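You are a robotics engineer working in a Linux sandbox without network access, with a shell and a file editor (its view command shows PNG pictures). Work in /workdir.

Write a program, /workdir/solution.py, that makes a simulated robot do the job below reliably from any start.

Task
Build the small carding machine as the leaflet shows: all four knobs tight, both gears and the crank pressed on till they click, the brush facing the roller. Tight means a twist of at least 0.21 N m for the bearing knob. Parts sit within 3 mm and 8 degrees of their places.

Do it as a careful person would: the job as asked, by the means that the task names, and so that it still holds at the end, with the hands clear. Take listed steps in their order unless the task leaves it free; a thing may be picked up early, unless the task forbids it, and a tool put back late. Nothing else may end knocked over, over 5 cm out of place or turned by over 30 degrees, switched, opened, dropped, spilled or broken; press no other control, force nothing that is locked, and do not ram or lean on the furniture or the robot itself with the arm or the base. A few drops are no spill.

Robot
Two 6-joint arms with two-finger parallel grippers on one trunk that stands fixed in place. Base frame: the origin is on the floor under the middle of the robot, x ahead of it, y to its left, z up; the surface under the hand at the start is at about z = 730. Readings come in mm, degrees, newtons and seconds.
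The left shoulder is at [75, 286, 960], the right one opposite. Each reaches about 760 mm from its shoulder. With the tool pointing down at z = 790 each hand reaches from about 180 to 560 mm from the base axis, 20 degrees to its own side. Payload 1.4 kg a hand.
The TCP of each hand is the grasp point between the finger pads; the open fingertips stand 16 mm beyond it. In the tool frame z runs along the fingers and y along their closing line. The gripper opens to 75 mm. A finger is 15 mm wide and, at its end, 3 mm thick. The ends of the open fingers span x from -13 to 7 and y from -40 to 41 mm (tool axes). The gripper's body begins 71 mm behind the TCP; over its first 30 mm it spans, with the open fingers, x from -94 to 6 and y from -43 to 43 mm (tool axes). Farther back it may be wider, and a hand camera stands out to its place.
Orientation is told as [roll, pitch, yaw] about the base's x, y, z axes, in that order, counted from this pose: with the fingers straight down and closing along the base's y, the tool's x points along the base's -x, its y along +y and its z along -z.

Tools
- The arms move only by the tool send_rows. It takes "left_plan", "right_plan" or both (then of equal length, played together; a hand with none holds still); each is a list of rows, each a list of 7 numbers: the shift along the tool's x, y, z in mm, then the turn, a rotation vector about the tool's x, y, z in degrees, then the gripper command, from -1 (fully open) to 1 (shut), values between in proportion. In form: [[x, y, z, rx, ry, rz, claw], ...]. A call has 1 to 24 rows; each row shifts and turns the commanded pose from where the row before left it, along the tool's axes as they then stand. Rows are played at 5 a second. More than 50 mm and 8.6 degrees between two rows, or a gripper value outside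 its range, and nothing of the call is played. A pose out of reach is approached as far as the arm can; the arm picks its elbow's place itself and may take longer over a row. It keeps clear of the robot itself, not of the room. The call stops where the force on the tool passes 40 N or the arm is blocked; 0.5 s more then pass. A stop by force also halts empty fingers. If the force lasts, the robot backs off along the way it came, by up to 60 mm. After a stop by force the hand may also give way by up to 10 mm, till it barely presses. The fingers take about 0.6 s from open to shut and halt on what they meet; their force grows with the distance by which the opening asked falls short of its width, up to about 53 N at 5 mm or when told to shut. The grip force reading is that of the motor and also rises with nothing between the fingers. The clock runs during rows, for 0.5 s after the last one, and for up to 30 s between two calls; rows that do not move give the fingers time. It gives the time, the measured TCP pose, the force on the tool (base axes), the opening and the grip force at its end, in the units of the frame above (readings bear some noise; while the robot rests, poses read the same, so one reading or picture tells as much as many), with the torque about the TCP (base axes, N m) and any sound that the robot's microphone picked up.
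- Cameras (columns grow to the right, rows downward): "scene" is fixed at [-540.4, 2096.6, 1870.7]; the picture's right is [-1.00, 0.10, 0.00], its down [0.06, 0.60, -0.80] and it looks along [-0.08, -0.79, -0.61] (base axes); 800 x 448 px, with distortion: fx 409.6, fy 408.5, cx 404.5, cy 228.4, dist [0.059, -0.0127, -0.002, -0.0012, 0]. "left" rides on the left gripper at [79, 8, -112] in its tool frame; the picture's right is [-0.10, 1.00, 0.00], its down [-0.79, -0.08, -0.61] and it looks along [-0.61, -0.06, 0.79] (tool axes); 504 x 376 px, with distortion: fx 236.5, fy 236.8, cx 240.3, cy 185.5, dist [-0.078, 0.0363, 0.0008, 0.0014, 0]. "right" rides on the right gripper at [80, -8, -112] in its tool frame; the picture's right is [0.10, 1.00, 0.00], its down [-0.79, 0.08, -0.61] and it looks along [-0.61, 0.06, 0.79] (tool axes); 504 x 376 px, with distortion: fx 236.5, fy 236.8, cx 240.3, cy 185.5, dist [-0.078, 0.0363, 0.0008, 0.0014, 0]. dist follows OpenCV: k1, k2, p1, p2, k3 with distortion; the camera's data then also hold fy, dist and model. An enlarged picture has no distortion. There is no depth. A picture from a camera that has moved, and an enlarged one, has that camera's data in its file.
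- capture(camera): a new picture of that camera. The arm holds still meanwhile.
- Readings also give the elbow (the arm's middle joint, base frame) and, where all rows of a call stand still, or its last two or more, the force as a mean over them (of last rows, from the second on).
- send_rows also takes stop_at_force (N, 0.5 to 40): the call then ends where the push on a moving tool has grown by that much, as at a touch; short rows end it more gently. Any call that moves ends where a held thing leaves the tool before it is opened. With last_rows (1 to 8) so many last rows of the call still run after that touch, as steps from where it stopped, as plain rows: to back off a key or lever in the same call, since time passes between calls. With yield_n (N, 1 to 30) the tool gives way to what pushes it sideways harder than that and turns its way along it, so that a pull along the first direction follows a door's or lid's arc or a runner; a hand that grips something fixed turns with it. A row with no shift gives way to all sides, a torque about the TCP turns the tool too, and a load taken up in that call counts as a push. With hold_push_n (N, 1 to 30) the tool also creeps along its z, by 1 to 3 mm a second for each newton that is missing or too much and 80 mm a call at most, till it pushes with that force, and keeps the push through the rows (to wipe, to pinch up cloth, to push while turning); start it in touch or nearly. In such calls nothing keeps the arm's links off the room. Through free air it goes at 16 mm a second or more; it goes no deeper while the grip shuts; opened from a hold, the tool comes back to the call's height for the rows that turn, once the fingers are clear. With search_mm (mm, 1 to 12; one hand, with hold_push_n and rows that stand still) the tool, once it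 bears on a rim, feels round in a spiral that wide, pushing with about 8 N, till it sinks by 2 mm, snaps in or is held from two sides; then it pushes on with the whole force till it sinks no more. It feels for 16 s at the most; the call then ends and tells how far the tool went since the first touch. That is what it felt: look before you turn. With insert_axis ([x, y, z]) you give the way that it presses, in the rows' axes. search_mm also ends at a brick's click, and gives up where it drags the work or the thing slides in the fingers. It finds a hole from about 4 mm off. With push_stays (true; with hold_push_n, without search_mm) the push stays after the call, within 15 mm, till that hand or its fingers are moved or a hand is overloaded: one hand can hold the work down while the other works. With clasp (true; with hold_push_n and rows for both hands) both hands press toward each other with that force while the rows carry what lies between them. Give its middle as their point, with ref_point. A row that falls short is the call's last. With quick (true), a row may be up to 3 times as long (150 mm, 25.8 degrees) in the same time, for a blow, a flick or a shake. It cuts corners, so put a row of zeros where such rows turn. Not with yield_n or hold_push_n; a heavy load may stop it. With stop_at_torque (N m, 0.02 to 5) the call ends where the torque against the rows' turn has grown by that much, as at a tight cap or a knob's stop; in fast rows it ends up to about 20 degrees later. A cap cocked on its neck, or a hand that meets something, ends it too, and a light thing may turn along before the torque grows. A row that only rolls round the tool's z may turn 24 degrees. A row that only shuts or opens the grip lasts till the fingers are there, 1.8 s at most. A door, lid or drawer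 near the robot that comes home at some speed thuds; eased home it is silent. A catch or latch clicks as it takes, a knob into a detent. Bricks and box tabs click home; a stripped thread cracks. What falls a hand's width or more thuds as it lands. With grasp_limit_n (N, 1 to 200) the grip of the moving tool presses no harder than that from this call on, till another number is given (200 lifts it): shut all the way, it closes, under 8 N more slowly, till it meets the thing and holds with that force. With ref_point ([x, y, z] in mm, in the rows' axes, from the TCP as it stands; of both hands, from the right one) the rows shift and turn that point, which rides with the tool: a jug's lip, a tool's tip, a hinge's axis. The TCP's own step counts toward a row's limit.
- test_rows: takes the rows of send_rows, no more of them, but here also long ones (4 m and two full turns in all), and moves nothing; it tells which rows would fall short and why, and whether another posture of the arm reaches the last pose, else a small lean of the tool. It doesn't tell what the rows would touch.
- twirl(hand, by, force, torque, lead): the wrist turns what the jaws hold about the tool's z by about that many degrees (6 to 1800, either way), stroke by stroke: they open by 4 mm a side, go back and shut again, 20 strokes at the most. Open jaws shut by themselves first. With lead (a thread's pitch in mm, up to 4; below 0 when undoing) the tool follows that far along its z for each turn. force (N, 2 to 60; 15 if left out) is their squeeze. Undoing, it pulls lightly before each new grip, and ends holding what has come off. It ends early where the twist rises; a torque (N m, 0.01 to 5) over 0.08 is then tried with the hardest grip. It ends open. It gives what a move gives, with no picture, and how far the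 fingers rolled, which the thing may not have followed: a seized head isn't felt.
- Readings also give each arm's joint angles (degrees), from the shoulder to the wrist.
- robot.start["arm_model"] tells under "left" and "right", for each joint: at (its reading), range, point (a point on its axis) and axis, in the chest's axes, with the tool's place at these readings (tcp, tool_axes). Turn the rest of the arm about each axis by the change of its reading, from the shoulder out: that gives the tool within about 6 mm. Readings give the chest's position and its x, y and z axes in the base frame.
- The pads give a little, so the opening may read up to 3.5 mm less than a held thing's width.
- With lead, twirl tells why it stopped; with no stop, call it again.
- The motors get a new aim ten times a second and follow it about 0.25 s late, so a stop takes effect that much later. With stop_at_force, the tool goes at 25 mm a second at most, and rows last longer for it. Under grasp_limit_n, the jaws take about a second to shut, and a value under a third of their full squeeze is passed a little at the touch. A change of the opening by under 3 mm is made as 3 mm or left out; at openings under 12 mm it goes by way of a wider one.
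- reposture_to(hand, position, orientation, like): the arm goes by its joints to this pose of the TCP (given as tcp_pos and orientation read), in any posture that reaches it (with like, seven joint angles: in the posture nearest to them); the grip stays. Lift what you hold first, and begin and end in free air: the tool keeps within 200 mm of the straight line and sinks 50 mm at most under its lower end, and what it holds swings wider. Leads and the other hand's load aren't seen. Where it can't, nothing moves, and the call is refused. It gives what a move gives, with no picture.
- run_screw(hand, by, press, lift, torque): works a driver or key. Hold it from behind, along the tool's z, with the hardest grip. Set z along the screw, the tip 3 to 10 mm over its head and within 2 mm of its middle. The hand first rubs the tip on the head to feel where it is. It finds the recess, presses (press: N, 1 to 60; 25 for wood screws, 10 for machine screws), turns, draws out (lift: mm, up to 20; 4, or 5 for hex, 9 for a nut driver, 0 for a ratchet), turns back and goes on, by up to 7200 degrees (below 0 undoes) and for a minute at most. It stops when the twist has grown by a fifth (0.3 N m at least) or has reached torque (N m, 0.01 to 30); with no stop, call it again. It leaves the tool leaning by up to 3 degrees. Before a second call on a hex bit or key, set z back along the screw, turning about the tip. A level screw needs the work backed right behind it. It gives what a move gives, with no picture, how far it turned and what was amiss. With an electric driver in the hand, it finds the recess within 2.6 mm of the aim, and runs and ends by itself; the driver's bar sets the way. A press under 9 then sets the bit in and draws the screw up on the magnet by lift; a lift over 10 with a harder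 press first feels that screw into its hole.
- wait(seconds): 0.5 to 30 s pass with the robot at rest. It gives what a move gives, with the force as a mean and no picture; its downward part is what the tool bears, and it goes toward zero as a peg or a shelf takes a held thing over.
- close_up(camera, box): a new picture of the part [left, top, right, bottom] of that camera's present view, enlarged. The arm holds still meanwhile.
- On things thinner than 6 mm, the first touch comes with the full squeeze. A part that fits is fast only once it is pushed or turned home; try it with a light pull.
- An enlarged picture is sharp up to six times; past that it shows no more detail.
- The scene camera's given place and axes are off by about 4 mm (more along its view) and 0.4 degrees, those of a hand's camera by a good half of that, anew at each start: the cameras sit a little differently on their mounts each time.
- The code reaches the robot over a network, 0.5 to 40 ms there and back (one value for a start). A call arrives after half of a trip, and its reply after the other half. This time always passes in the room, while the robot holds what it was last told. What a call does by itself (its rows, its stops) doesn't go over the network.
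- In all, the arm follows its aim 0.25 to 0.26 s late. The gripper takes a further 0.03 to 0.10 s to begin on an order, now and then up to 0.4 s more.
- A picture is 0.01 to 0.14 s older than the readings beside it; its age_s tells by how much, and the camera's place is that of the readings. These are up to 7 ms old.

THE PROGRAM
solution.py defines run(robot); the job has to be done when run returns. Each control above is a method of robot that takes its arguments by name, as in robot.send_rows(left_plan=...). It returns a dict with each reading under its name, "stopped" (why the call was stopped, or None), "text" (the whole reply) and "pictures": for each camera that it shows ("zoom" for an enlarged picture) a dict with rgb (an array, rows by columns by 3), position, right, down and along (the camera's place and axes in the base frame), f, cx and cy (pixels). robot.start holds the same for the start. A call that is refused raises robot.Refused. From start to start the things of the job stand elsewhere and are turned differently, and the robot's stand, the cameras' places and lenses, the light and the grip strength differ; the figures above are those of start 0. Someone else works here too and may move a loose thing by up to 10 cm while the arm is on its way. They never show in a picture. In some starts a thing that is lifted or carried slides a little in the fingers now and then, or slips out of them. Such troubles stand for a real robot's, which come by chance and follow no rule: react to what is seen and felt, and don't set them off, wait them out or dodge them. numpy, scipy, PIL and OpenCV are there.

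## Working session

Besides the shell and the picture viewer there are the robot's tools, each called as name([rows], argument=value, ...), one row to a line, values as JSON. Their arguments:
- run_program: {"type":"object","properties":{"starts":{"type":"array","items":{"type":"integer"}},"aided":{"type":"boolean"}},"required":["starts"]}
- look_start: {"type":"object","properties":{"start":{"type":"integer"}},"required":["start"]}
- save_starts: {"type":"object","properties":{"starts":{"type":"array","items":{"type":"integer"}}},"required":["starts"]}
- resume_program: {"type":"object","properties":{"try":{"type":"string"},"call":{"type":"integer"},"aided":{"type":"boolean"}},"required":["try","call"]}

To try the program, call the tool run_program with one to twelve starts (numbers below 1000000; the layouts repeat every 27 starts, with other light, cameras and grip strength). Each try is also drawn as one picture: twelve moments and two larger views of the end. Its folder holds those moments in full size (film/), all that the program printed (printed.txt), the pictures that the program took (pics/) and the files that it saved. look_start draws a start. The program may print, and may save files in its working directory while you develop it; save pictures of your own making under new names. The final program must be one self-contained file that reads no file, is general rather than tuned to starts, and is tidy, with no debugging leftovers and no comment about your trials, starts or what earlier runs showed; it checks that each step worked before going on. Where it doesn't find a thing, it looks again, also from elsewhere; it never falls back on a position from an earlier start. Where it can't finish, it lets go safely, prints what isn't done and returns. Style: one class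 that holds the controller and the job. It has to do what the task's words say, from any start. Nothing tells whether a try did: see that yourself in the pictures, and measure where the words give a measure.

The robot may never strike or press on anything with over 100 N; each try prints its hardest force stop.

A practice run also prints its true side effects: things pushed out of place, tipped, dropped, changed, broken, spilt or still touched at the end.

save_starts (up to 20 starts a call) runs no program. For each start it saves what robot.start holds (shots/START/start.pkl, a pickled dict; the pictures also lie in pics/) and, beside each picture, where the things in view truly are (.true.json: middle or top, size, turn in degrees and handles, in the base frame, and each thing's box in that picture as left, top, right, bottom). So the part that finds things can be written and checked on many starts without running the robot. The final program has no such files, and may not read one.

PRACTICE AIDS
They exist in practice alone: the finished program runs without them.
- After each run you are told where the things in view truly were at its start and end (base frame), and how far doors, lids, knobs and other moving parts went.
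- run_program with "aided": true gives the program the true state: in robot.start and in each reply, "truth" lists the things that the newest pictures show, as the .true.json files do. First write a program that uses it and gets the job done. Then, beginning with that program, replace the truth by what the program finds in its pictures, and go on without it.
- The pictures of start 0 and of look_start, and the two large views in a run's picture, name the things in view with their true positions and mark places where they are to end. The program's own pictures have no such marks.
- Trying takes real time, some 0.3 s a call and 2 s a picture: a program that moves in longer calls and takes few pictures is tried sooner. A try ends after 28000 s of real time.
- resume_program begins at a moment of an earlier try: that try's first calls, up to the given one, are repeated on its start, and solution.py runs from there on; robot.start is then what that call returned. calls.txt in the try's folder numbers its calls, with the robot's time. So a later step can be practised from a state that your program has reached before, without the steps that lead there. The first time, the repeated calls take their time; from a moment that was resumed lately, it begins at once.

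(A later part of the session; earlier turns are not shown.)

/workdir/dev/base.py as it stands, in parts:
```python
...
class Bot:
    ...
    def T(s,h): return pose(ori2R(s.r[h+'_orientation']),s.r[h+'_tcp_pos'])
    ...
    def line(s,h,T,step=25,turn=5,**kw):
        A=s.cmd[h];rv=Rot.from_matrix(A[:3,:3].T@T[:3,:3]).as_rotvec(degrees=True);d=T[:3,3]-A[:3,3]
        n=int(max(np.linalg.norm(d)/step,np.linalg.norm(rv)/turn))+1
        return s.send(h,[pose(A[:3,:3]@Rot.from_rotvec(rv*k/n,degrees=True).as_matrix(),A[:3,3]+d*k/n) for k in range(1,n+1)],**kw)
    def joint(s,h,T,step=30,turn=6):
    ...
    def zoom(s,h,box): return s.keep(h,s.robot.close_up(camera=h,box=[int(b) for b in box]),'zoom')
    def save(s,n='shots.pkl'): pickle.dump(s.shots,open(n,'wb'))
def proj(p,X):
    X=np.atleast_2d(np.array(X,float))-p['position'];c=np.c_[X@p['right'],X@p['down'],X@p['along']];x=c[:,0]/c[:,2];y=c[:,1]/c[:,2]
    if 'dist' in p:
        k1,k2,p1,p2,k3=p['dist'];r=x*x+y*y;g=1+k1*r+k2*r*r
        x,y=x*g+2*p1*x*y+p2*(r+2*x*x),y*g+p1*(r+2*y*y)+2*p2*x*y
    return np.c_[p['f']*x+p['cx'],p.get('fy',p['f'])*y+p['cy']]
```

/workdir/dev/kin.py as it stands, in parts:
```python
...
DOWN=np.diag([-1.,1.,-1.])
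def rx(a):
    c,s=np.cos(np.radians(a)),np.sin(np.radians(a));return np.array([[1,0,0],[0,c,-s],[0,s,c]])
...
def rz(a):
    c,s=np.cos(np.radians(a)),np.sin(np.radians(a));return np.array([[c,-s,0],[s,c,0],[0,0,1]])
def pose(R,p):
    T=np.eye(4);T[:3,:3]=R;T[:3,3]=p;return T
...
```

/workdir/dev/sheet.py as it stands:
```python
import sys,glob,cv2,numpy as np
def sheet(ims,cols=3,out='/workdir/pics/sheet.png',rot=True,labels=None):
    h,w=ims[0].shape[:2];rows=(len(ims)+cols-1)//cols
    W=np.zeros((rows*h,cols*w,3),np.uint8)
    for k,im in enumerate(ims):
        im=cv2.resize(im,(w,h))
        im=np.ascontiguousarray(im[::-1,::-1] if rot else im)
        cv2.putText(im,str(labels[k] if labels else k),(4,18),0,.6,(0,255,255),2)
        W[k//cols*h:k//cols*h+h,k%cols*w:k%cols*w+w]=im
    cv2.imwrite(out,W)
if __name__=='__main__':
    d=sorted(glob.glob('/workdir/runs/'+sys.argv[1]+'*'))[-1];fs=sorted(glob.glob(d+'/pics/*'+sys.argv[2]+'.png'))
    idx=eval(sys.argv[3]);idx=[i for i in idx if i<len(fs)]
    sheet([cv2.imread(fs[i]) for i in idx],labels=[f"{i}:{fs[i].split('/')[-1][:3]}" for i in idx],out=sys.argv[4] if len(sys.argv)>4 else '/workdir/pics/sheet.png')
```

```bash
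cd /workdir
cat > solution.py <<'E'
import sys,os
sys.path.insert(0,'/workdir/dev')
from base import *
def run(robot):
    b=Bot(robot);h='left'
    p=robot.start['pictures']['scene']
    P=np.array([330,420,960.])
    v=P+[0,0,100]-p['position'];v/=np.linalg.norm(v)
    az=np.degrees(np.arctan2(v[1],v[0]));el=np.degrees(np.arcsin(-v[2]))
    R=rz(az+90)@rx(el)@DOWN
    for Rk,g in [(R,-1),(R@rz(-90),-1),(R@rz(-90),1),(R@rz(90),-0.4)]:
        b.grip[h]=g
        if not b.joint(h,pose(Rk,P)): continue
        b.r=robot.wait(seconds=1)
        for c,w in (([0,0,-100],134),):
            u=proj(p,b.T(h)[:3,:3]@c+P)[0];b.zoom('scene',[u[0]-w/2,u[1]-w*.28,u[0]+w/2,u[1]+w*.28]);b.shots[-1]['tool']=b.T(h)
    b.save()
E
```

```text
(no output)
```

run_program(starts=[20], aided=true)

```text
start 20: the program ran to its end; ended at 20 s after 13 calls; force stops 0; side effects: none; picture: runs/013_start20/film.png
truly, at the start (base frame, mm): feed chute middle [485.0, 125.0, 749.0], turned -90.0 degrees; bearing block middle [545.0, 378.0, 747.0], turned 0.0 degrees; bearing cap middle [545.0, -338.0, 746.0], turned 0.0 degrees; brass washer middle [410.0, -70.0, 749.0], turned -90.0 degrees; brass washer middle [410.0, -120.0, 749.0], turned -90.0 degrees; bearing block middle [614.0, 458.0, 747.0], turned 13.0 degrees; bearing cap middle [622.0, -439.0, 739.0], turned 180.0 degrees; brass washer middle [410.0, -170.0, 749.0], turned -90.0 degrees; brass washer middle [410.0, -220.0, 749.0], turned -90.0 degrees; large carding roller middle [617.0, 277.0, 798.0], turned -90.0 degrees; small carding roller middle [624.0, -243.0, 768.0], turned -90.0 degrees; packer brush middle [526.0, -132.0, 766.0], turned -84.0 degrees; batt pick middle [485.0, 25.0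, 793.0], turned -90.0 degrees; bearing knob middle [366.0, 167.0, 746.0], turned 103.0 degrees; bearing knob middle [547.0, 80.0, 755.0], turned 72.0 degrees; bearing knob middle [412.0, 249.0, 755.0], turned 38.0 degrees
truly, at the end (base frame, mm): feed chute middle [485.0, 125.0, 749.0], turned -90.0 degrees; bearing block middle [545.0, 378.0, 747.0], turned 0.0 degrees; bearing cap middle [545.0, -338.0, 746.0], turned 0.0 degrees; brass washer middle [410.0, -70.0, 749.0], turned -90.0 degrees; brass washer middle [410.0, -120.0, 749.0], turned -90.0 degrees; bearing block middle [614.0, 458.0, 747.0], turned 13.0 degrees; bearing cap middle [622.0, -439.0, 739.0], turned 180.0 degrees; brass washer middle [410.0, -170.0, 749.0], turned -90.0 degrees; brass washer middle [410.0, -220.0, 749.0], turned -90.0 degrees; large carding roller middle [617.0, 277.0, 798.0], turned -90.0 degrees; small carding roller middle [624.0, -243.0, 768.0], turned -90.0 degrees; packer brush middle [526.0, -132.0, 766.0], turned -84.0 degrees; batt pick middle [485.0, 25.0, 793.0], turned -90.0 degrees; bearing knob middle [366.0, 167.0, 746.0], turned 103.0 degrees; bearing knob middle [547.0, 80.0, 755.0], turned 72.0 degrees; bearing knob middle [412.0, 249.0, 755.0], turned 38.0 degrees
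```

```bash
cd /workdir/dev; python3 - <<'E'
from base import *
import cv2,glob
from sheet import sheet
S=pickle.load(open(sorted(glob.glob('/workdir/runs/*'))[-1]+'/shots.pkl','rb'))
ims=[]
for k,p in enumerate(S):
    T=p['tool'];a=np.arange(-150,150,.4);z=np.arange(-260,40,.4);A,Z=np.meshgrid(a,z)
    X=np.c_[A.ravel(),0*A.ravel(),Z.ravel()] if k==0 else np.c_[0*A.ravel(),A.ravel(),Z.ravel()]
    u=proj(p,X@T[:3,:3].T+T[:3,3]).reshape(*A.shape,2).astype(np.float32)
    im=cv2.remap(p['rgb'],u[...,0],u[...,1],1)[...,::-1].copy();im=(255*(im/255.)**.6).astype(np.uint8)
    for g in range(-150,150,50): cv2.line(im,(int((g+150)/.4),0),(int((g+150)/.4),750),(0,200,0),1)
    for g in range(-250,40,50): cv2.line(im,(0,int((g+260)/.4)),(750,int((g+260)/.4)),(0,200,0),1)
    ims.append(im)
sheet(ims[:4],2,rot=False)
E
```

```text
(no output)
```

View /workdir/pics/sheet.png

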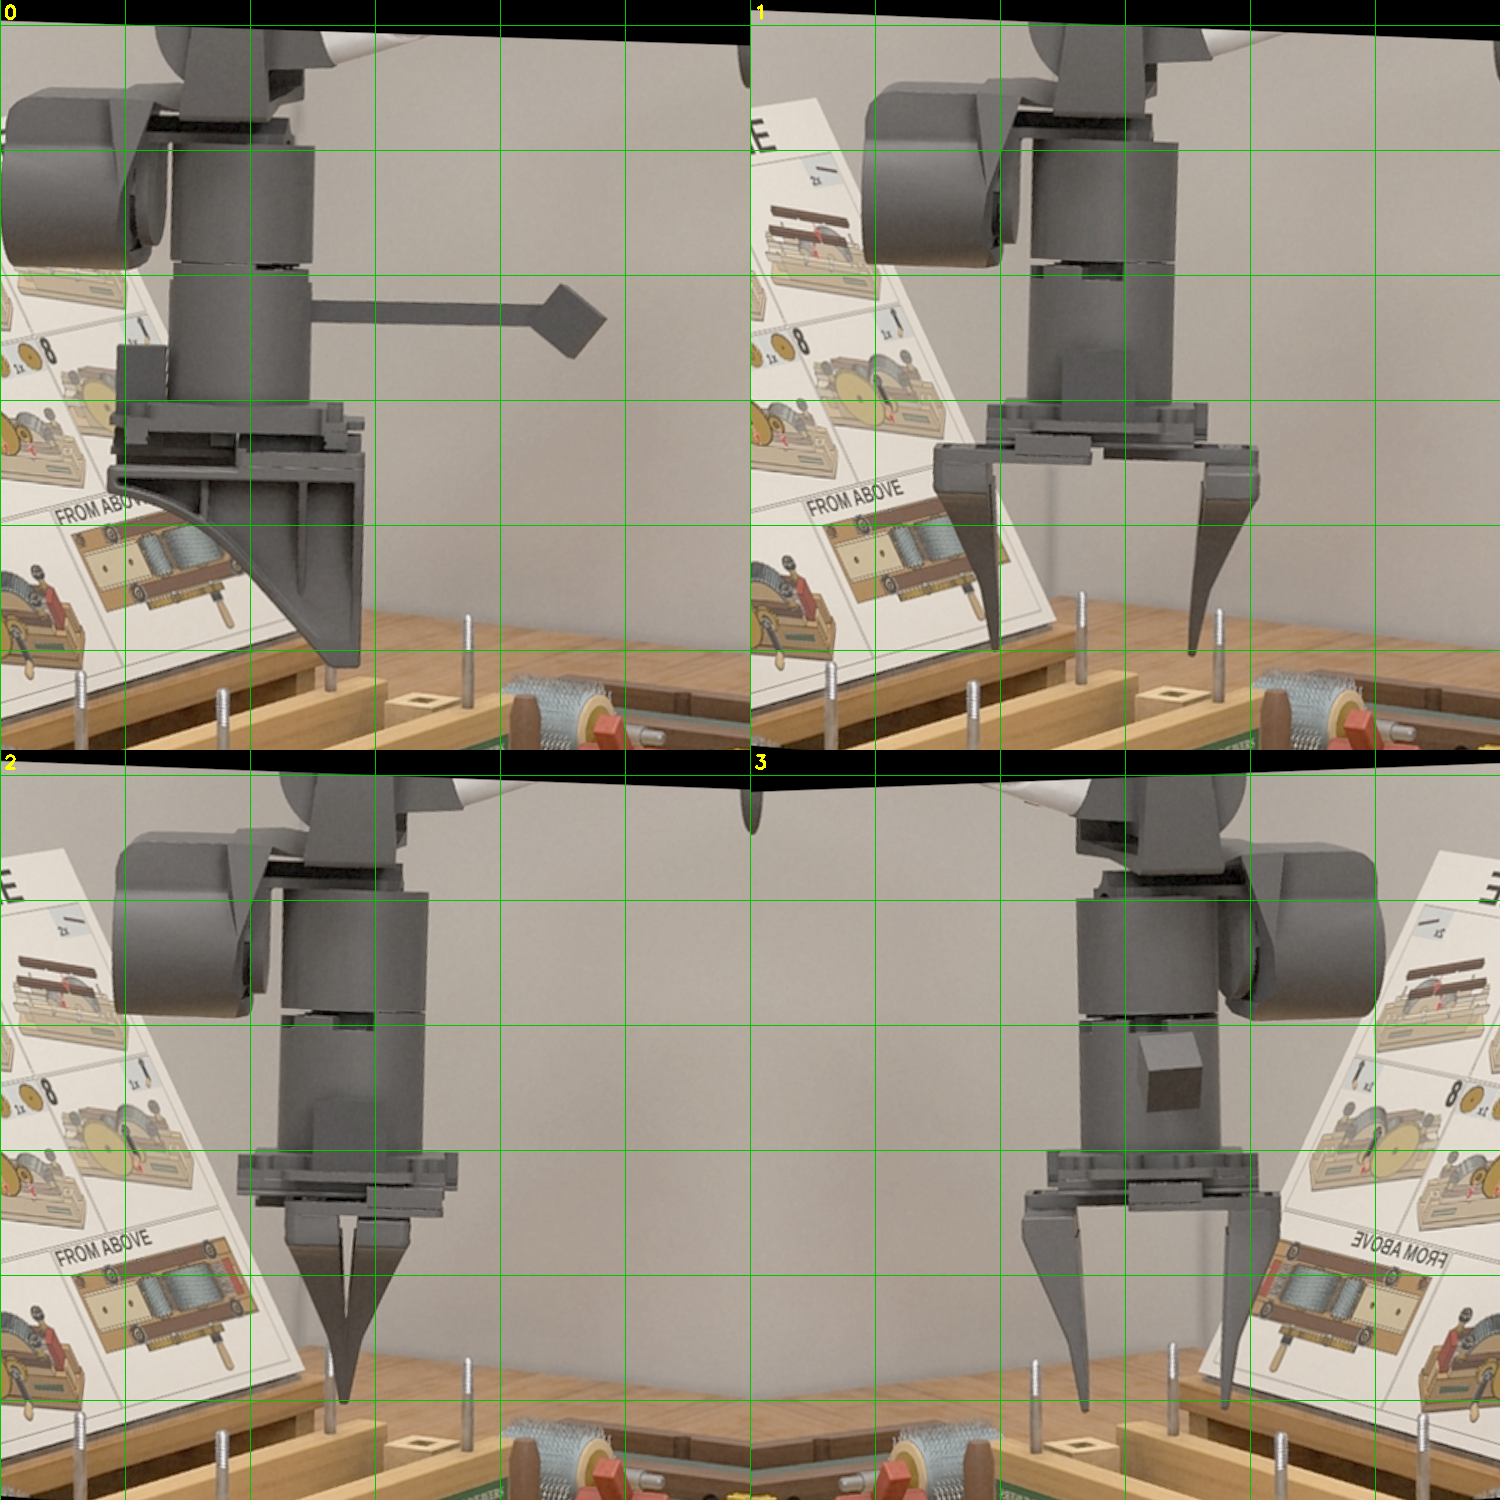

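```bash
cd /workdir
cat > dev/measure.py <<'E'
"""dev only: bundle adjustment of primitive dimensions on edges"""
from base import *
import cv2,scipy.sparse as sp,scipy.sparse.linalg as spl
def B(n,x0,x1,y0,y1,z0,z1): return [n,-1,np.array([x0,y0,z0],float),np.array([x1,y1,z1],float)]
def C(n,ax,a,b,r,t0,t1):
    lo=np.zeros(3);hi=np.zeros(3);o=[i for i in range(3) if i!=ax]
    lo[o]=[a-r,b-r];hi[o]=[a+r,b+r];lo[ax]=t0;hi[ax]=t1;return [n,ax,lo,hi]
def cast(prims,o,P):
    d=P-o;best=np.full(len(P),np.inf)
    with np.errstate(all='ignore'):
      for n,ax,lo,hi in prims:
        lo,hi=np.minimum(lo,hi),np.maximum(lo,hi)
        a=(lo-o)/d;b=(hi-o)/d;t0=np.minimum(a,b);t1=np.maximum(a,b)
        if ax<0: tn=t0.max(1);tf=t1.min(1)
        else:
            k=[i for i in range(3) if i!=ax];c=(lo+hi)[k]/2;r=(hi-lo)[k].mean()/2;e=o[k]-c;dd=d[:,k]
            A=(dd*dd).sum(1);Bq=dd@e;q=np.sqrt(Bq*Bq-A*(e@e-r*r))
            tn=np.maximum((-Bq-q)/A,t0[:,ax]);tf=np.minimum((-Bq+q)/A,t1[:,ax])
        hit=(tn<tf-0.3/np.linalg.norm(d,axis=1))&(tn>0) if (hi-lo).min()>.5 else np.zeros(len(P),bool)
        best=np.where(hit,np.minimum(best,tn),best)
    return best
def samples(pr,o,step):
    n,ax,lo,hi=pr;U=[];D=[];s=hi-lo
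    if ax<0:
        for a in range(3):
            if s[a]<1.5: continue
            k=[i for i in range(3) if i!=a];m=int(s[a]/step)+1;t=(np.arange(m)+.5)/m
            t=t[(t*s[a]>.8)&((1-t)*s[a]>.8)]
            for i in (0,1):
                for j in (0,1):
                    u=np.zeros((len(t),3));u[:,a]=t;u[:,k]=[i,j];U.append(u);D.append(np.tile(np.eye(3)[a],(len(t),1)))
    else:
        k=[i for i in range(3) if i!=ax];r=s[k].mean()/2;m=max(12,int(6.28*r/step));ph=np.arange(m)*2*np.pi/m
        for e in (0,1) if s[ax]>.5 else (0,):
            u=np.zeros((m,3));u[:,k]=.5+.5*np.c_[np.cos(ph),np.sin(ph)];u[:,ax]=e;d=np.zeros((m,3));d[:,k]=np.c_[-np.sin(ph),np.cos(ph)];U.append(u);D.append(d)
        v=o[k]-(lo+hi)[k]/2;L=np.linalg.norm(v)
        if L>r and s[ax]>1.5:
            m=int(s[ax]/step)+1
            for sg in (1,-1):
                ph=np.arctan2(v[1],v[0])+sg*np.arccos(r/L);u=np.zeros((m,3));u[:,k]=.5+.5*np.array([np.cos(ph),np.sin(ph)]);u[:,ax]=(np.arange(m)+.5)/m;U.append(u);D.append(np.tile(np.eye(3)[ax],(m,1)))
    return np.vstack(U),np.vstack(D)
def camT(p):
    u,_,v=np.linalg.svd(np.c_[p['right'],p['down'],p['along']]);return pose(u@v,p['position'])
def pj(p,T,X):
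    return proj(dict(p,position=T[:3,3],right=T[:3,0],down=T[:3,1],along=T[:3,2]),X)
def handmask(p):
    m=np.zeros(p['rgb'].shape[:2],np.uint8)
    if p.get('tool') is None or p['hand']=='scene': return m
    T=p['tool']
    for s in (1,-1):
        P=np.array([[x,s*(36+y),z] for x,y,z in [(9,0,19),(9,7,19),(-9,0,19),(-9,7,19),(9,0,-70),(9,30,-70),(9,30,-50),(-60,0,-36),(-60,25,-36),(-96,0,-54),(-96,30,-54)]])
        u=proj(p,P@T[:3,:3].T+T[:3,3]);cv2.fillConvexPoly(m,cv2.convexHull(np.clip(u,-9000,9000).astype(np.int32)),1)
    P=np.array([[x,y,z] for x in(-96,9) for y in (-65,65) for z in (-60,-110)]);u=proj(p,P@T[:3,:3].T+T[:3,3]);cv2.fillConvexPoly(m,cv2.convexHull(np.clip(u,-9000,9000).astype(np.int32)),1)
    return m
def observe(p,T,prims,rng,steppx=7):
    o=T[:3,3];I=[];U=[];D=[];P=[]
    for i,pr in enumerate(prims):
        if pr[0].startswith('_'): continue
        dist=np.linalg.norm((pr[2]+pr[3])/2-o);u,d=samples(pr,o,max(.8,steppx*dist/p['f']));I.append(np.full(len(u),i));U.append(u);D.append(d);P.append(pr[2]+u*(pr[3]-pr[2]))
    I=np.concatenate(I);U=np.vstack(U);D=np.vstack(D);P=np.vstack(P)
    c=(P-o)@T[:3,:3];x=pj(p,T,P);H,W=p['rgb'].shape[:2]
    k=(c[:,2]>20)&(np.hypot(c[:,0],c[:,1])<1.5*c[:,2])&(x[:,0]>4)&(x[:,0]<W-5)&(x[:,1]>4)&(x[:,1]<H-5);I,U,D,P,x=I[k],U[k],D[k],P[k],x[k]
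    if 'mask' not in p: p['mask']=handmask(p);p['g']=np.sqrt(p['rgb'].astype(np.float32)+8)
    k=((1-cast(prims,o,P))*np.linalg.norm(P-o,axis=1)<.6)&(p['mask'][x[:,1].astype(int),x[:,0].astype(int)]==0);I,U,D,P,x=I[k],U[k],D[k],P[k],x[k]
    if len(I)<5: return None
    t=pj(p,T,P+.1*D)-x;t/=np.linalg.norm(t,axis=1)[:,None];n=np.c_[-t[:,1],t[:,0]]
    s=np.arange(-rng-3,rng+3.01,.5);prof=0
    for a in (-2,-1,0,1,2):
        q=(x[:,None]+a*t[:,None]+s[None,:,None]*n[:,None]).astype(np.float32);prof=prof+cv2.remap(p['g'],q[...,0],q[...,1],1,borderMode=cv2.BORDER_REPLICATE)/5
    from scipy.ndimage import gaussian_filter1d as gf
    g=np.linalg.norm(gf(prof,1.6,axis=1,order=1),axis=2)*2
    return I,U,P,x,n,s,g
def jac(p,T,P,n):
    x=pj(p,T,P);G=np.stack([((pj(p,T,P+.05*e)-x)*n).sum(1)/.05 for e in np.eye(3)],1)
    return G,np.c_[-G,-np.cross(P-T[:3,3],G)]
def peaks(s,g,pred,sig):
    pk=np.zeros_like(g,bool);pk[:,1:-1]=(g[:,1:-1]>g[:,2:])&(g[:,1:-1]>=g[:,:-2])
    st=g*g/(g*g+.35**2);w=pk*st*np.exp(-.5*((s[None]-pred[:,None])/sig)**2);j=w.argmax(1).clip(1,len(s)-2);r=np.arange(len(g))
    a,b,c=g[r,j-1],g[r,j],g[r,j+1];return s[j]+.5*np.clip(.5*(a-c)/np.minimum(a-2*b+c,-1e-6),-.5,.5),w[r,j]
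def step(T,d): return pose(Rot.from_rotvec(d[3:]).as_matrix()@T[:3,:3],T[:3,3]+d[:3])
def coarse(p,T,prims,rng):
    ob=observe(p,T,prims,rng)
    if ob is None: return T
    I,U,P,x,n,s,g=ob;G,J=jac(p,T,P,n);st=g*g/(g*g+.6**2);r=np.random.default_rng(0)
    from scipy.ndimage import gaussian_filter1d as gf
    mid=P.mean(0)-T[:3,3];best=np.zeros(6);
    for sc,bl in ((1,6),(.4,4),(.2,3),(.1,2),(.05,1)):
        a=r.normal(size=(3000,6))*sc;tr=a[:,:3]*np.linalg.norm(mid)*rng/p['f']*.4;ro=a[:,3:]*.02
        Hh=best+np.c_[tr+np.cross(mid,ro),ro];Hh[0]=best
        sm=gf(st,bl,axis=1);sm-=sm.mean(1)[:,None];j=((Hh@J.T-s[0])*2).round().astype(int).clip(0,len(s)-1);best=Hh[sm[np.arange(len(sm))[None],j].sum(1).argmax()]
    return step(T,best)
def bundle(pics,prims,iters,fixed={},sd=2.,vary=True):
    for sig in iters:
        rows=[];res=[];NP=len(prims)*6;N=NP+6*len(pics);Hs=np.zeros((N,N));gs=np.zeros(N);tot=[]
        for k,p in enumerate(pics):
            T=p['T'];ob=observe(p,T,prims,sig*2.5)
            if ob is None: continue
            I,U,P,x,n,s,g=ob;G,J=jac(p,T,P,n);e,w=peaks(s,g,np.zeros(len(I)),sig)
            A=np.zeros((len(I),N));r=np.arange(len(I))
            for a in range(3): A[r,I*6+a]=G[:,a]*(1-U[:,a]);A[r,I*6+3+a]=G[:,a]*U[:,a]
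            A[:,NP+6*k:NP+6*k+6]=J;A=sp.csr_matrix(A);w=w/(.5**2+(.25*np.linalg.norm(G,axis=1))**2)
            Hs+=(A.T@sp.diags(w)@A).toarray();gs+=A.T@(w*e);tot.append(np.sqrt((w*e*e).sum()/w.sum()))
        info=np.diag(Hs)[:NP].copy()
        for i,pr in enumerate(prims):
            if pr[1]>=0:
                k=[a for a in range(3) if a!=pr[1]];v=np.zeros(N);v[[i*6+k[0],i*6+3+k[1]]]=1;v[[i*6+3+k[0],i*6+k[1]]]=-1;Hs+=np.outer(v,v)*1e5
            if (pr[3]-pr[2]).min()<.5:
                a=(pr[3]-pr[2]).argmin();v=np.zeros(N);v[i*6+a]=1;v[i*6+3+a]=-1;Hs+=np.outer(v,v)*1e6
        d=np.r_[np.full(NP,1/sd**2 if vary else 1e8),np.tile([.01]*3+[300]*3,len(pics))]
        for i,pr in enumerate(prims):
            for f,js in fixed.items():
                if pr[0].startswith(f): d[[i*6+j for j in js]]=1e8
        dx=np.linalg.solve(Hs+np.diag(d),gs)
        for i,pr in enumerate(prims): pr[2]=pr[2]+dx[i*6:i*6+3];pr[3]=pr[3]+dx[i*6+3:i*6+6]
        for k,p in enumerate(pics): p['T']=step(p['T'],dx[NP+6*k:NP+6*k+6])
    print('rms',np.round(tot,2));return info
def show(prims,info=None,names=None):
    for i,(n,ax,lo,hi) in enumerate(prims):
        if names and not any(n.startswith(a) for a in names): continue
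        f=lambda j,v:'%.1f%s'%(v,'?' if info is not None and info[i*6+j]<15 else '')
        if ax<0: print(n,' | '.join(f(a,lo[a])+' '+f(a+3,hi[a]) for a in range(3)))
        else:
            k=[a for a in range(3) if a!=ax];print(n,'c',((lo+hi)[k]/2).round(1),'r %.2f'%((hi-lo)[k].mean()/2),f(ax,lo[ax]),f(ax+3,hi[ax]))
def draw(p,prims,z=1):
    im=cv2.resize(p['rgb'][...,::-1],None,fx=z,fy=z);ob=observe(p,p['T'],prims,1,3)
    if ob:
        for u in ob[3]: im[int((u[1]+.5)*z),int((u[0]+.5)*z)]=(255,255,0)
    return im
E
cat > dev/m1.py <<'E'
from measure import *
from sheet import sheet
prims=[B('board',375,705,-470,410,730,739),B('pad',585,685,-193,138,739,743),B('base',583,687,-195,140,743,757),
B('railN',586,604,-195,76,757,806),B('railF',666,684,-195,76,757,806),B('seat',616,654,38,114,757,787),B('socket',621,649,-189,-161,757,800),B('sockhole',629,641,-181,-169,800.02,800.04),
B('post',669,685,120,136,757,817),C('posthole',2,677,128,2.5,817.02,817.04),B('label',585.9,585.95,-180,-110,772,790)]
prims+=[C('stud',2,x,y,3,806,851.5) for x in (595,675) for y in (63,-153)]+[C('pin',2,635,y,3.3,787,795) for y in (104,49)]
prims+=[C('washer',2,410,y,11,747,751) for y in (-120,-170,-220,-270)]+[C('whole',2,410,y,4.5,751.02,751.04) for y in (-120,-170,-220,-270)]
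prims+=[B('pickholder',474,496,-36,-14,739,790),C('pick',2,485,-25,7.5,790,838),B('brushholder',471,499,-157,-129,739,765),B('bhhole',479,491,-149,-137,765.02,765.04)]
prims+=[C('Ldrum',0,227.5,798,50,607,663),C('Lhub',0,227.5,798,13,606.5,606.6),C('Laxle',0,227.5,798,4,580,682),C('Ltip',0,227.5,798,3,552,580),C('Sdrum',0,-292.5,768,20,607,663),C('Shub',0,-292.5,768,13,606.5,606.6),C('Saxle',0,-292.5,768,4,580,682),C('Stip',0,-292.5,768,3,565,580)]
prims+=[B('Lcradle',590,600,215,240,739,794),B('Lcr1',590,600,215,222,794,801),B('Lcr2',590,600,233,240,794,801),B('Scradle',590,600,-305,-280,739,764),B('Scr1',590,600,-305,-298,764,771),B('Scr2',590,600,-287,-280,764,771),B('Scradle2',670,680,-305,-280,739,764)]
prims+=[C('LG',0,223,798,58,470,480),C('LGhub',0,223,798,7,469.9,469.95),C('LGhole',0,223,798,3.5,469.85,469.88),B('LGh1',463,469,182,264,739,765),B('LGh2',481,487,182,264,739,765),C('SG',0,-231,759,19,480,490),C('SGhub',0,-231,759,7,479.9,479.95),B('SGh1',473,479,-251,-211,739,748),B('SGh2',491,497,-251,-211,739,748)]
prims+=[B('crholder',485,511,-326,-294,739,761),B('crarm',493,503,-316,-304,750,814),C('crhandle',0,-310,806,8,458,493)]
prims+=[B('riser',738,900,-250,190,800,810),B('leg',742,900,-240,-222,730,800),B('leg2',742,900,162,180,730,800)]
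pics=[]
for run,off in (('008_start4',[-150,0,0]),('010_start11',[-150,0,0]),('009_start20',[0,50,0])):
    for i,p in enumerate(pickle.load(open(f'/workdir/runs/{run}/shots.pkl','rb'))):
        if p['hand']=='scene' and 'dist' in p: continue
        p['T']=camT(p);p['T'][:3,3]-=off;p['T0']=p['T'].copy();p['id']=(run,i);pics.append(p)
prev=None
for p in pics:
    if p['hand']!='scene' and 'dist' not in p: p['T']=prev['T']@np.linalg.inv(prev['T0'])@p['T0'];p['T']=coarse(p,p['T'],prims,8)
    else: p['T']=coarse(p,p['T'],prims,25)
    prev=p
    if 'dist' in p: bundle([p],prims,[2,1.5],vary=False)
pickle.dump((pics,prims),open('m1.pkl','wb'))
sheet([draw(p,prims) for p in pics if 'dist' in p][:12],4)
E
cd dev; time python3 m1.py | tr '\n' ' '
```

```text
rms [1.04] rms [0.94] rms [1.07] rms [1.02] rms [1.08] rms [1.11] rms [0.9] rms [0.95] rms [0.83] rms [1.04] rms [1.03] rms [0.96] rms [0.91] rms [0.98] rms [0.98] rms [1.] rms [0.95] rms [1.01] rms [1.] rms [0.9] 
real	0m8.435s
user	0m14.361s
sys	0m1.151s
```

View /workdir/pics/sheet.png

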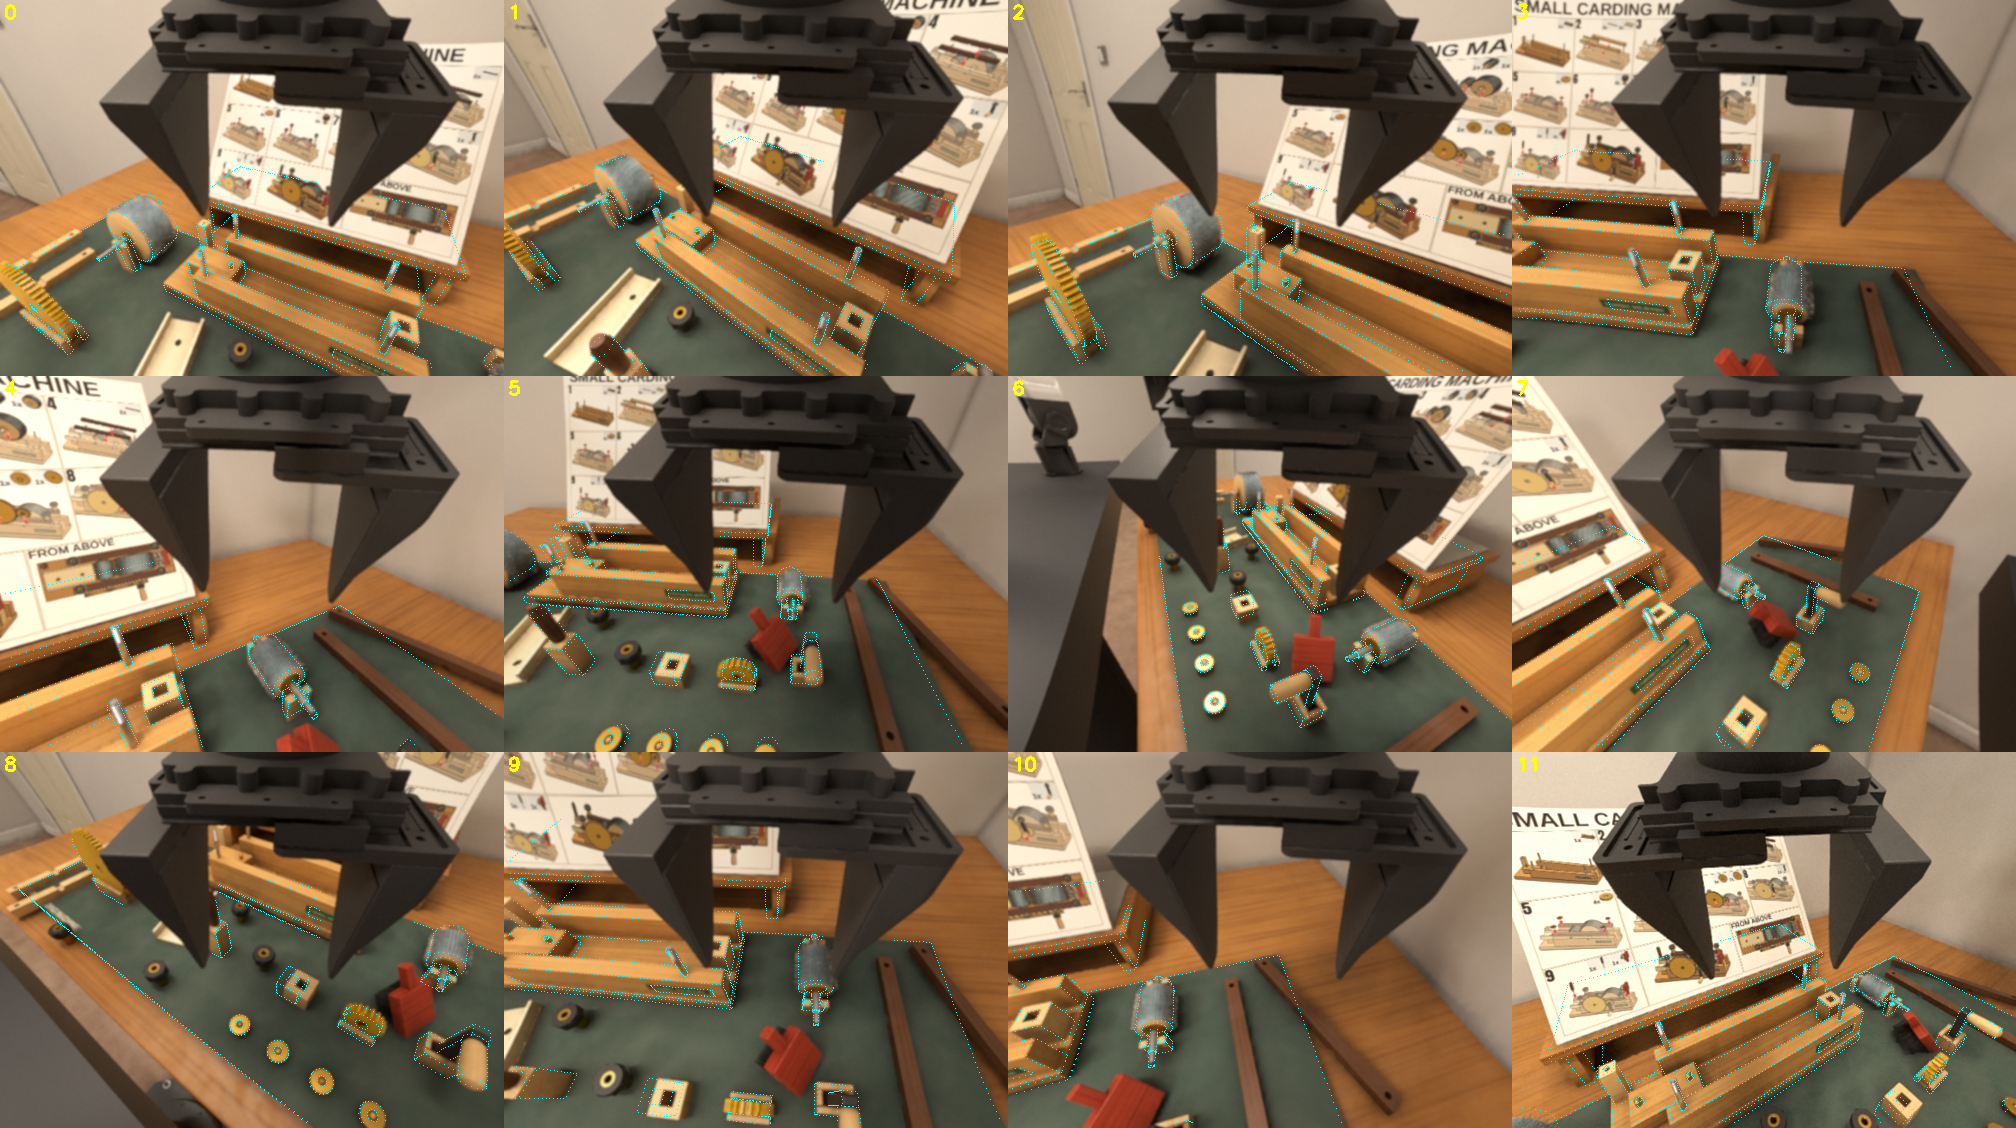

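```bash
cd /workdir/dev; python3 - <<'E'
s=open('measure.py').read()
s=s.replace("A[:,NP+6*k:NP+6*k+6]=J;","k=p.get('grp',k);A[:,NP+6*k:NP+6*k+6]=J;")
s=s.replace("for k,p in enumerate(pics): p['T']=step(p['T'],dx[NP+6*k:NP+6*k+6])","for k,p in enumerate(pics): k=p.get('grp',k);p['T']=step(p['T'],dx[NP+6*k:NP+6*k+6])")
open('measure.py','w').write(s)
E
cat > m2.py <<'E'
from measure import *
from sheet import sheet
pics,prims=pickle.load(open('m1.pkl','rb'))
for k,p in enumerate(pics):
    if k and ((p['hand']=='scene' and pics[k-1]['id'][0]==p['id'][0]) or (p['hand']!='scene' and 'dist' not in p)):
        q=pics[k-1];p['grp']=q['grp'];p['T']=q['T']@np.linalg.inv(q['T0'])@p['T0']
    else: p['grp']=k
# scene cams: use the widest picture
for run in ('010_start11','009_start20'):
    G=[p for p in pics if p['id'][0]==run];w=G[-1];T=coarse(w,w['T0'],prims,25)
    for p in G: p['T']=T.copy()
fixed={'washer':range(6),'board':range(6)}
bundle(pics,prims,[6,5,4,3],vary=False)
info=bundle(pics,prims,[5,5,4,4,3,3,3,2,2,2,1.5,1.5],fixed,sd=1.)
show(prims,info)
pickle.dump((pics,prims),open('m2.pkl','wb'))
Z=[p for p in pics if p['id'][0]=='010_start11'][:6]
sheet([draw(p,prims) for p in Z],2,rot=False)
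E
time python3 m2.py
```

```text
rms [1.38 1.58 1.27 1.91 1.48 2.04 1.39 1.74 1.63 1.97 1.61 2.01 1.32 1.86 1.39 1.81 1.23 1.28 1.4  2.11 1.48 1.54 1.2  1.41 1.23 1.96 1.32 1.78 1.32 2.05 1.43
 1.83 1.2  1.51 1.56 1.21 1.37 1.74 1.26 2.79 1.51 1.65 1.46 1.09 1.67 1.75 1.06 1.37 1.4  1.3  1.35 1.41 1.28 1.19]
rms [0.73 0.58 0.65 0.5  0.7  0.68 0.94 1.01 0.75 0.8  0.76 0.91 0.73 0.82 0.67 0.74 0.67 0.72 0.68 1.08 0.7  0.86 0.62 0.55 0.66 0.6  0.66 0.73 0.75 0.65 0.68
 0.77 0.68 0.75 0.85 0.99 0.58 0.73 0.78 1.53 0.52 0.5  0.72 0.75 0.63 0.79 0.55 0.63 0.64 0.61 0.62 0.63 0.63 0.6 ]
board 375.0 705.0 | -470.0 410.0 | 730.0 739.0
pad 586.0? 685.0? | -192.2? 137.2? | 738.3? 742.3?
base 583.8 687.8 | -194.8 140.3 | 740.3 759.6
railN 586.1 604.0 | -192.5 79.0 | 757.5? 804.5
railF 666.1 684.3 | -192.6 79.1 | 762.1 804.6
seat 615.2 655.1 | 40.5 115.2 | 757.4? 786.9
socket 621.1 649.3 | -189.1 -160.9 | 761.6? 801.0
sockhole 630.5? 642.7? | -181.7? -169.4? | 798.8? 798.8?
post 669.5 685.6 | 119.7 135.5 | 757.0? 812.8
posthole c [673.2 126.7] r 2.43 818.1 818.1?
label 585.9 585.9 | -175.9 -103.9 | 776.5 789.5
stud c [595.1  63.2] r 2.81 805.8 851.9
stud c [ 595.1 -153.1] r 2.64 805.3 851.5
stud c [675.   63.2] r 2.95 805.8 852.1
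stud c [ 675.3 -152.9] r 2.99 805.5 850.7
pin c [635.2 105.3] r 3.43 787.7 795.4
pin c [635.2  50.3] r 3.29 787.6 794.8
washer c [ 410. -120.] r 11.00 747.0 751.0
washer c [ 410. -170.] r 11.00 747.0 751.0
washer c [ 410. -220.] r 11.00 747.0 751.0
washer c [ 410. -270.] r 11.00 747.0 751.0
whole c [ 409.8 -120. ] r 3.98 751.3 751.3?
whole c [ 409.9 -170. ] r 4.03 751.3 751.3?
whole c [ 410.  -219.9] r 4.01 751.0 751.0?
whole c [ 410.1 -270. ] r 3.66 750.2? 750.2?
pickholder 474.0 495.9 | -35.8 -13.8 | 739.3 790.8
pick c [484.8 -24.7] r 6.46 792.3 845.2
brushholder 469.4 499.7 | -162.0 -128.3 | 741.0 766.0
bhhole 479.5? 491.7? | -148.8? -137.6? | 764.6? 764.6?
Ldrum c [228.  798.7] r 48.78 603.9 655.8
Lhub c [227.7 798.2] r 12.70 603.1 603.2?
Laxle c [227.7 797.9] r 4.92 576.3 682.4?
Ltip c [227.8 799.3] r 2.16 551.7 576.4
Sdrum c [-292.9  767.5] r 19.06 604.6 657.9
Shub c [-294.1  764.2] r 15.40 603.5 603.6?
Saxle c [-293.2  768. ] r 4.32 577.0 682.1
Stip c [-292.7  769.6] r 1.67 565.5 578.3?
Lcradle 590.5 590.9 | 213.8 243.3 | 737.8? 791.9
Lcr1 592.4 602.2 | 214.7 223.1 | 792.9 799.2
Lcr2 591.9 600.2 | 232.8 242.2 | 789.6 799.8
Scradle 592.3 592.6 | -305.2 -278.4 | 741.1 762.1?
Scr1 591.6 591.8 | -307.0 -294.2 | 757.9 770.5
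Scr2 590.8 594.6 | -288.4 -277.7 | 762.1 769.8
Scradle2 668.0 676.1 | -306.0 -278.2 | 739.4 769.9
LG c [223.8 798.9] r 61.26 470.0 479.8
LGhub c [223.7 798.5] r 7.79 470.0 470.1?
LGhole c [225.5 799.8] r 4.82 470.7? 470.8?
LGh1 463.6 468.5 | 179.3 271.5 | 739.8 765.7
LGh2 484.5 486.4 | 178.7? 263.3 | 737.1? 766.0?
SG c [-231.2  760. ] r 22.21 479.6 489.7
SGhub c [-231.1  758.6] r 5.92 480.1? 480.2?
SGh1 473.6 478.5 | -250.3 -209.7 | 739.6 748.0
SGh2 490.2 496.5 | -250.5 -209.9 | 743.7 747.9
crholder 486.6 511.6 | -327.3 -293.1 | 739.6 760.9
crarm 492.5 501.0 | -316.1 -304.3 | 750.0? 811.0
crhandle c [-310.3  804.5] r 7.84 456.4 490.4
riser 740.5 897.4 | -251.9 194.2 | 795.6 808.9
leg 746.9 907.9? | -249.0 -231.1 | 730.4 797.3?
leg2 743.7 902.7? | 162.7 174.0 | 725.5 800.0?
real	0m19.417s
user	0m19.693s
sys	0m0.579s
```

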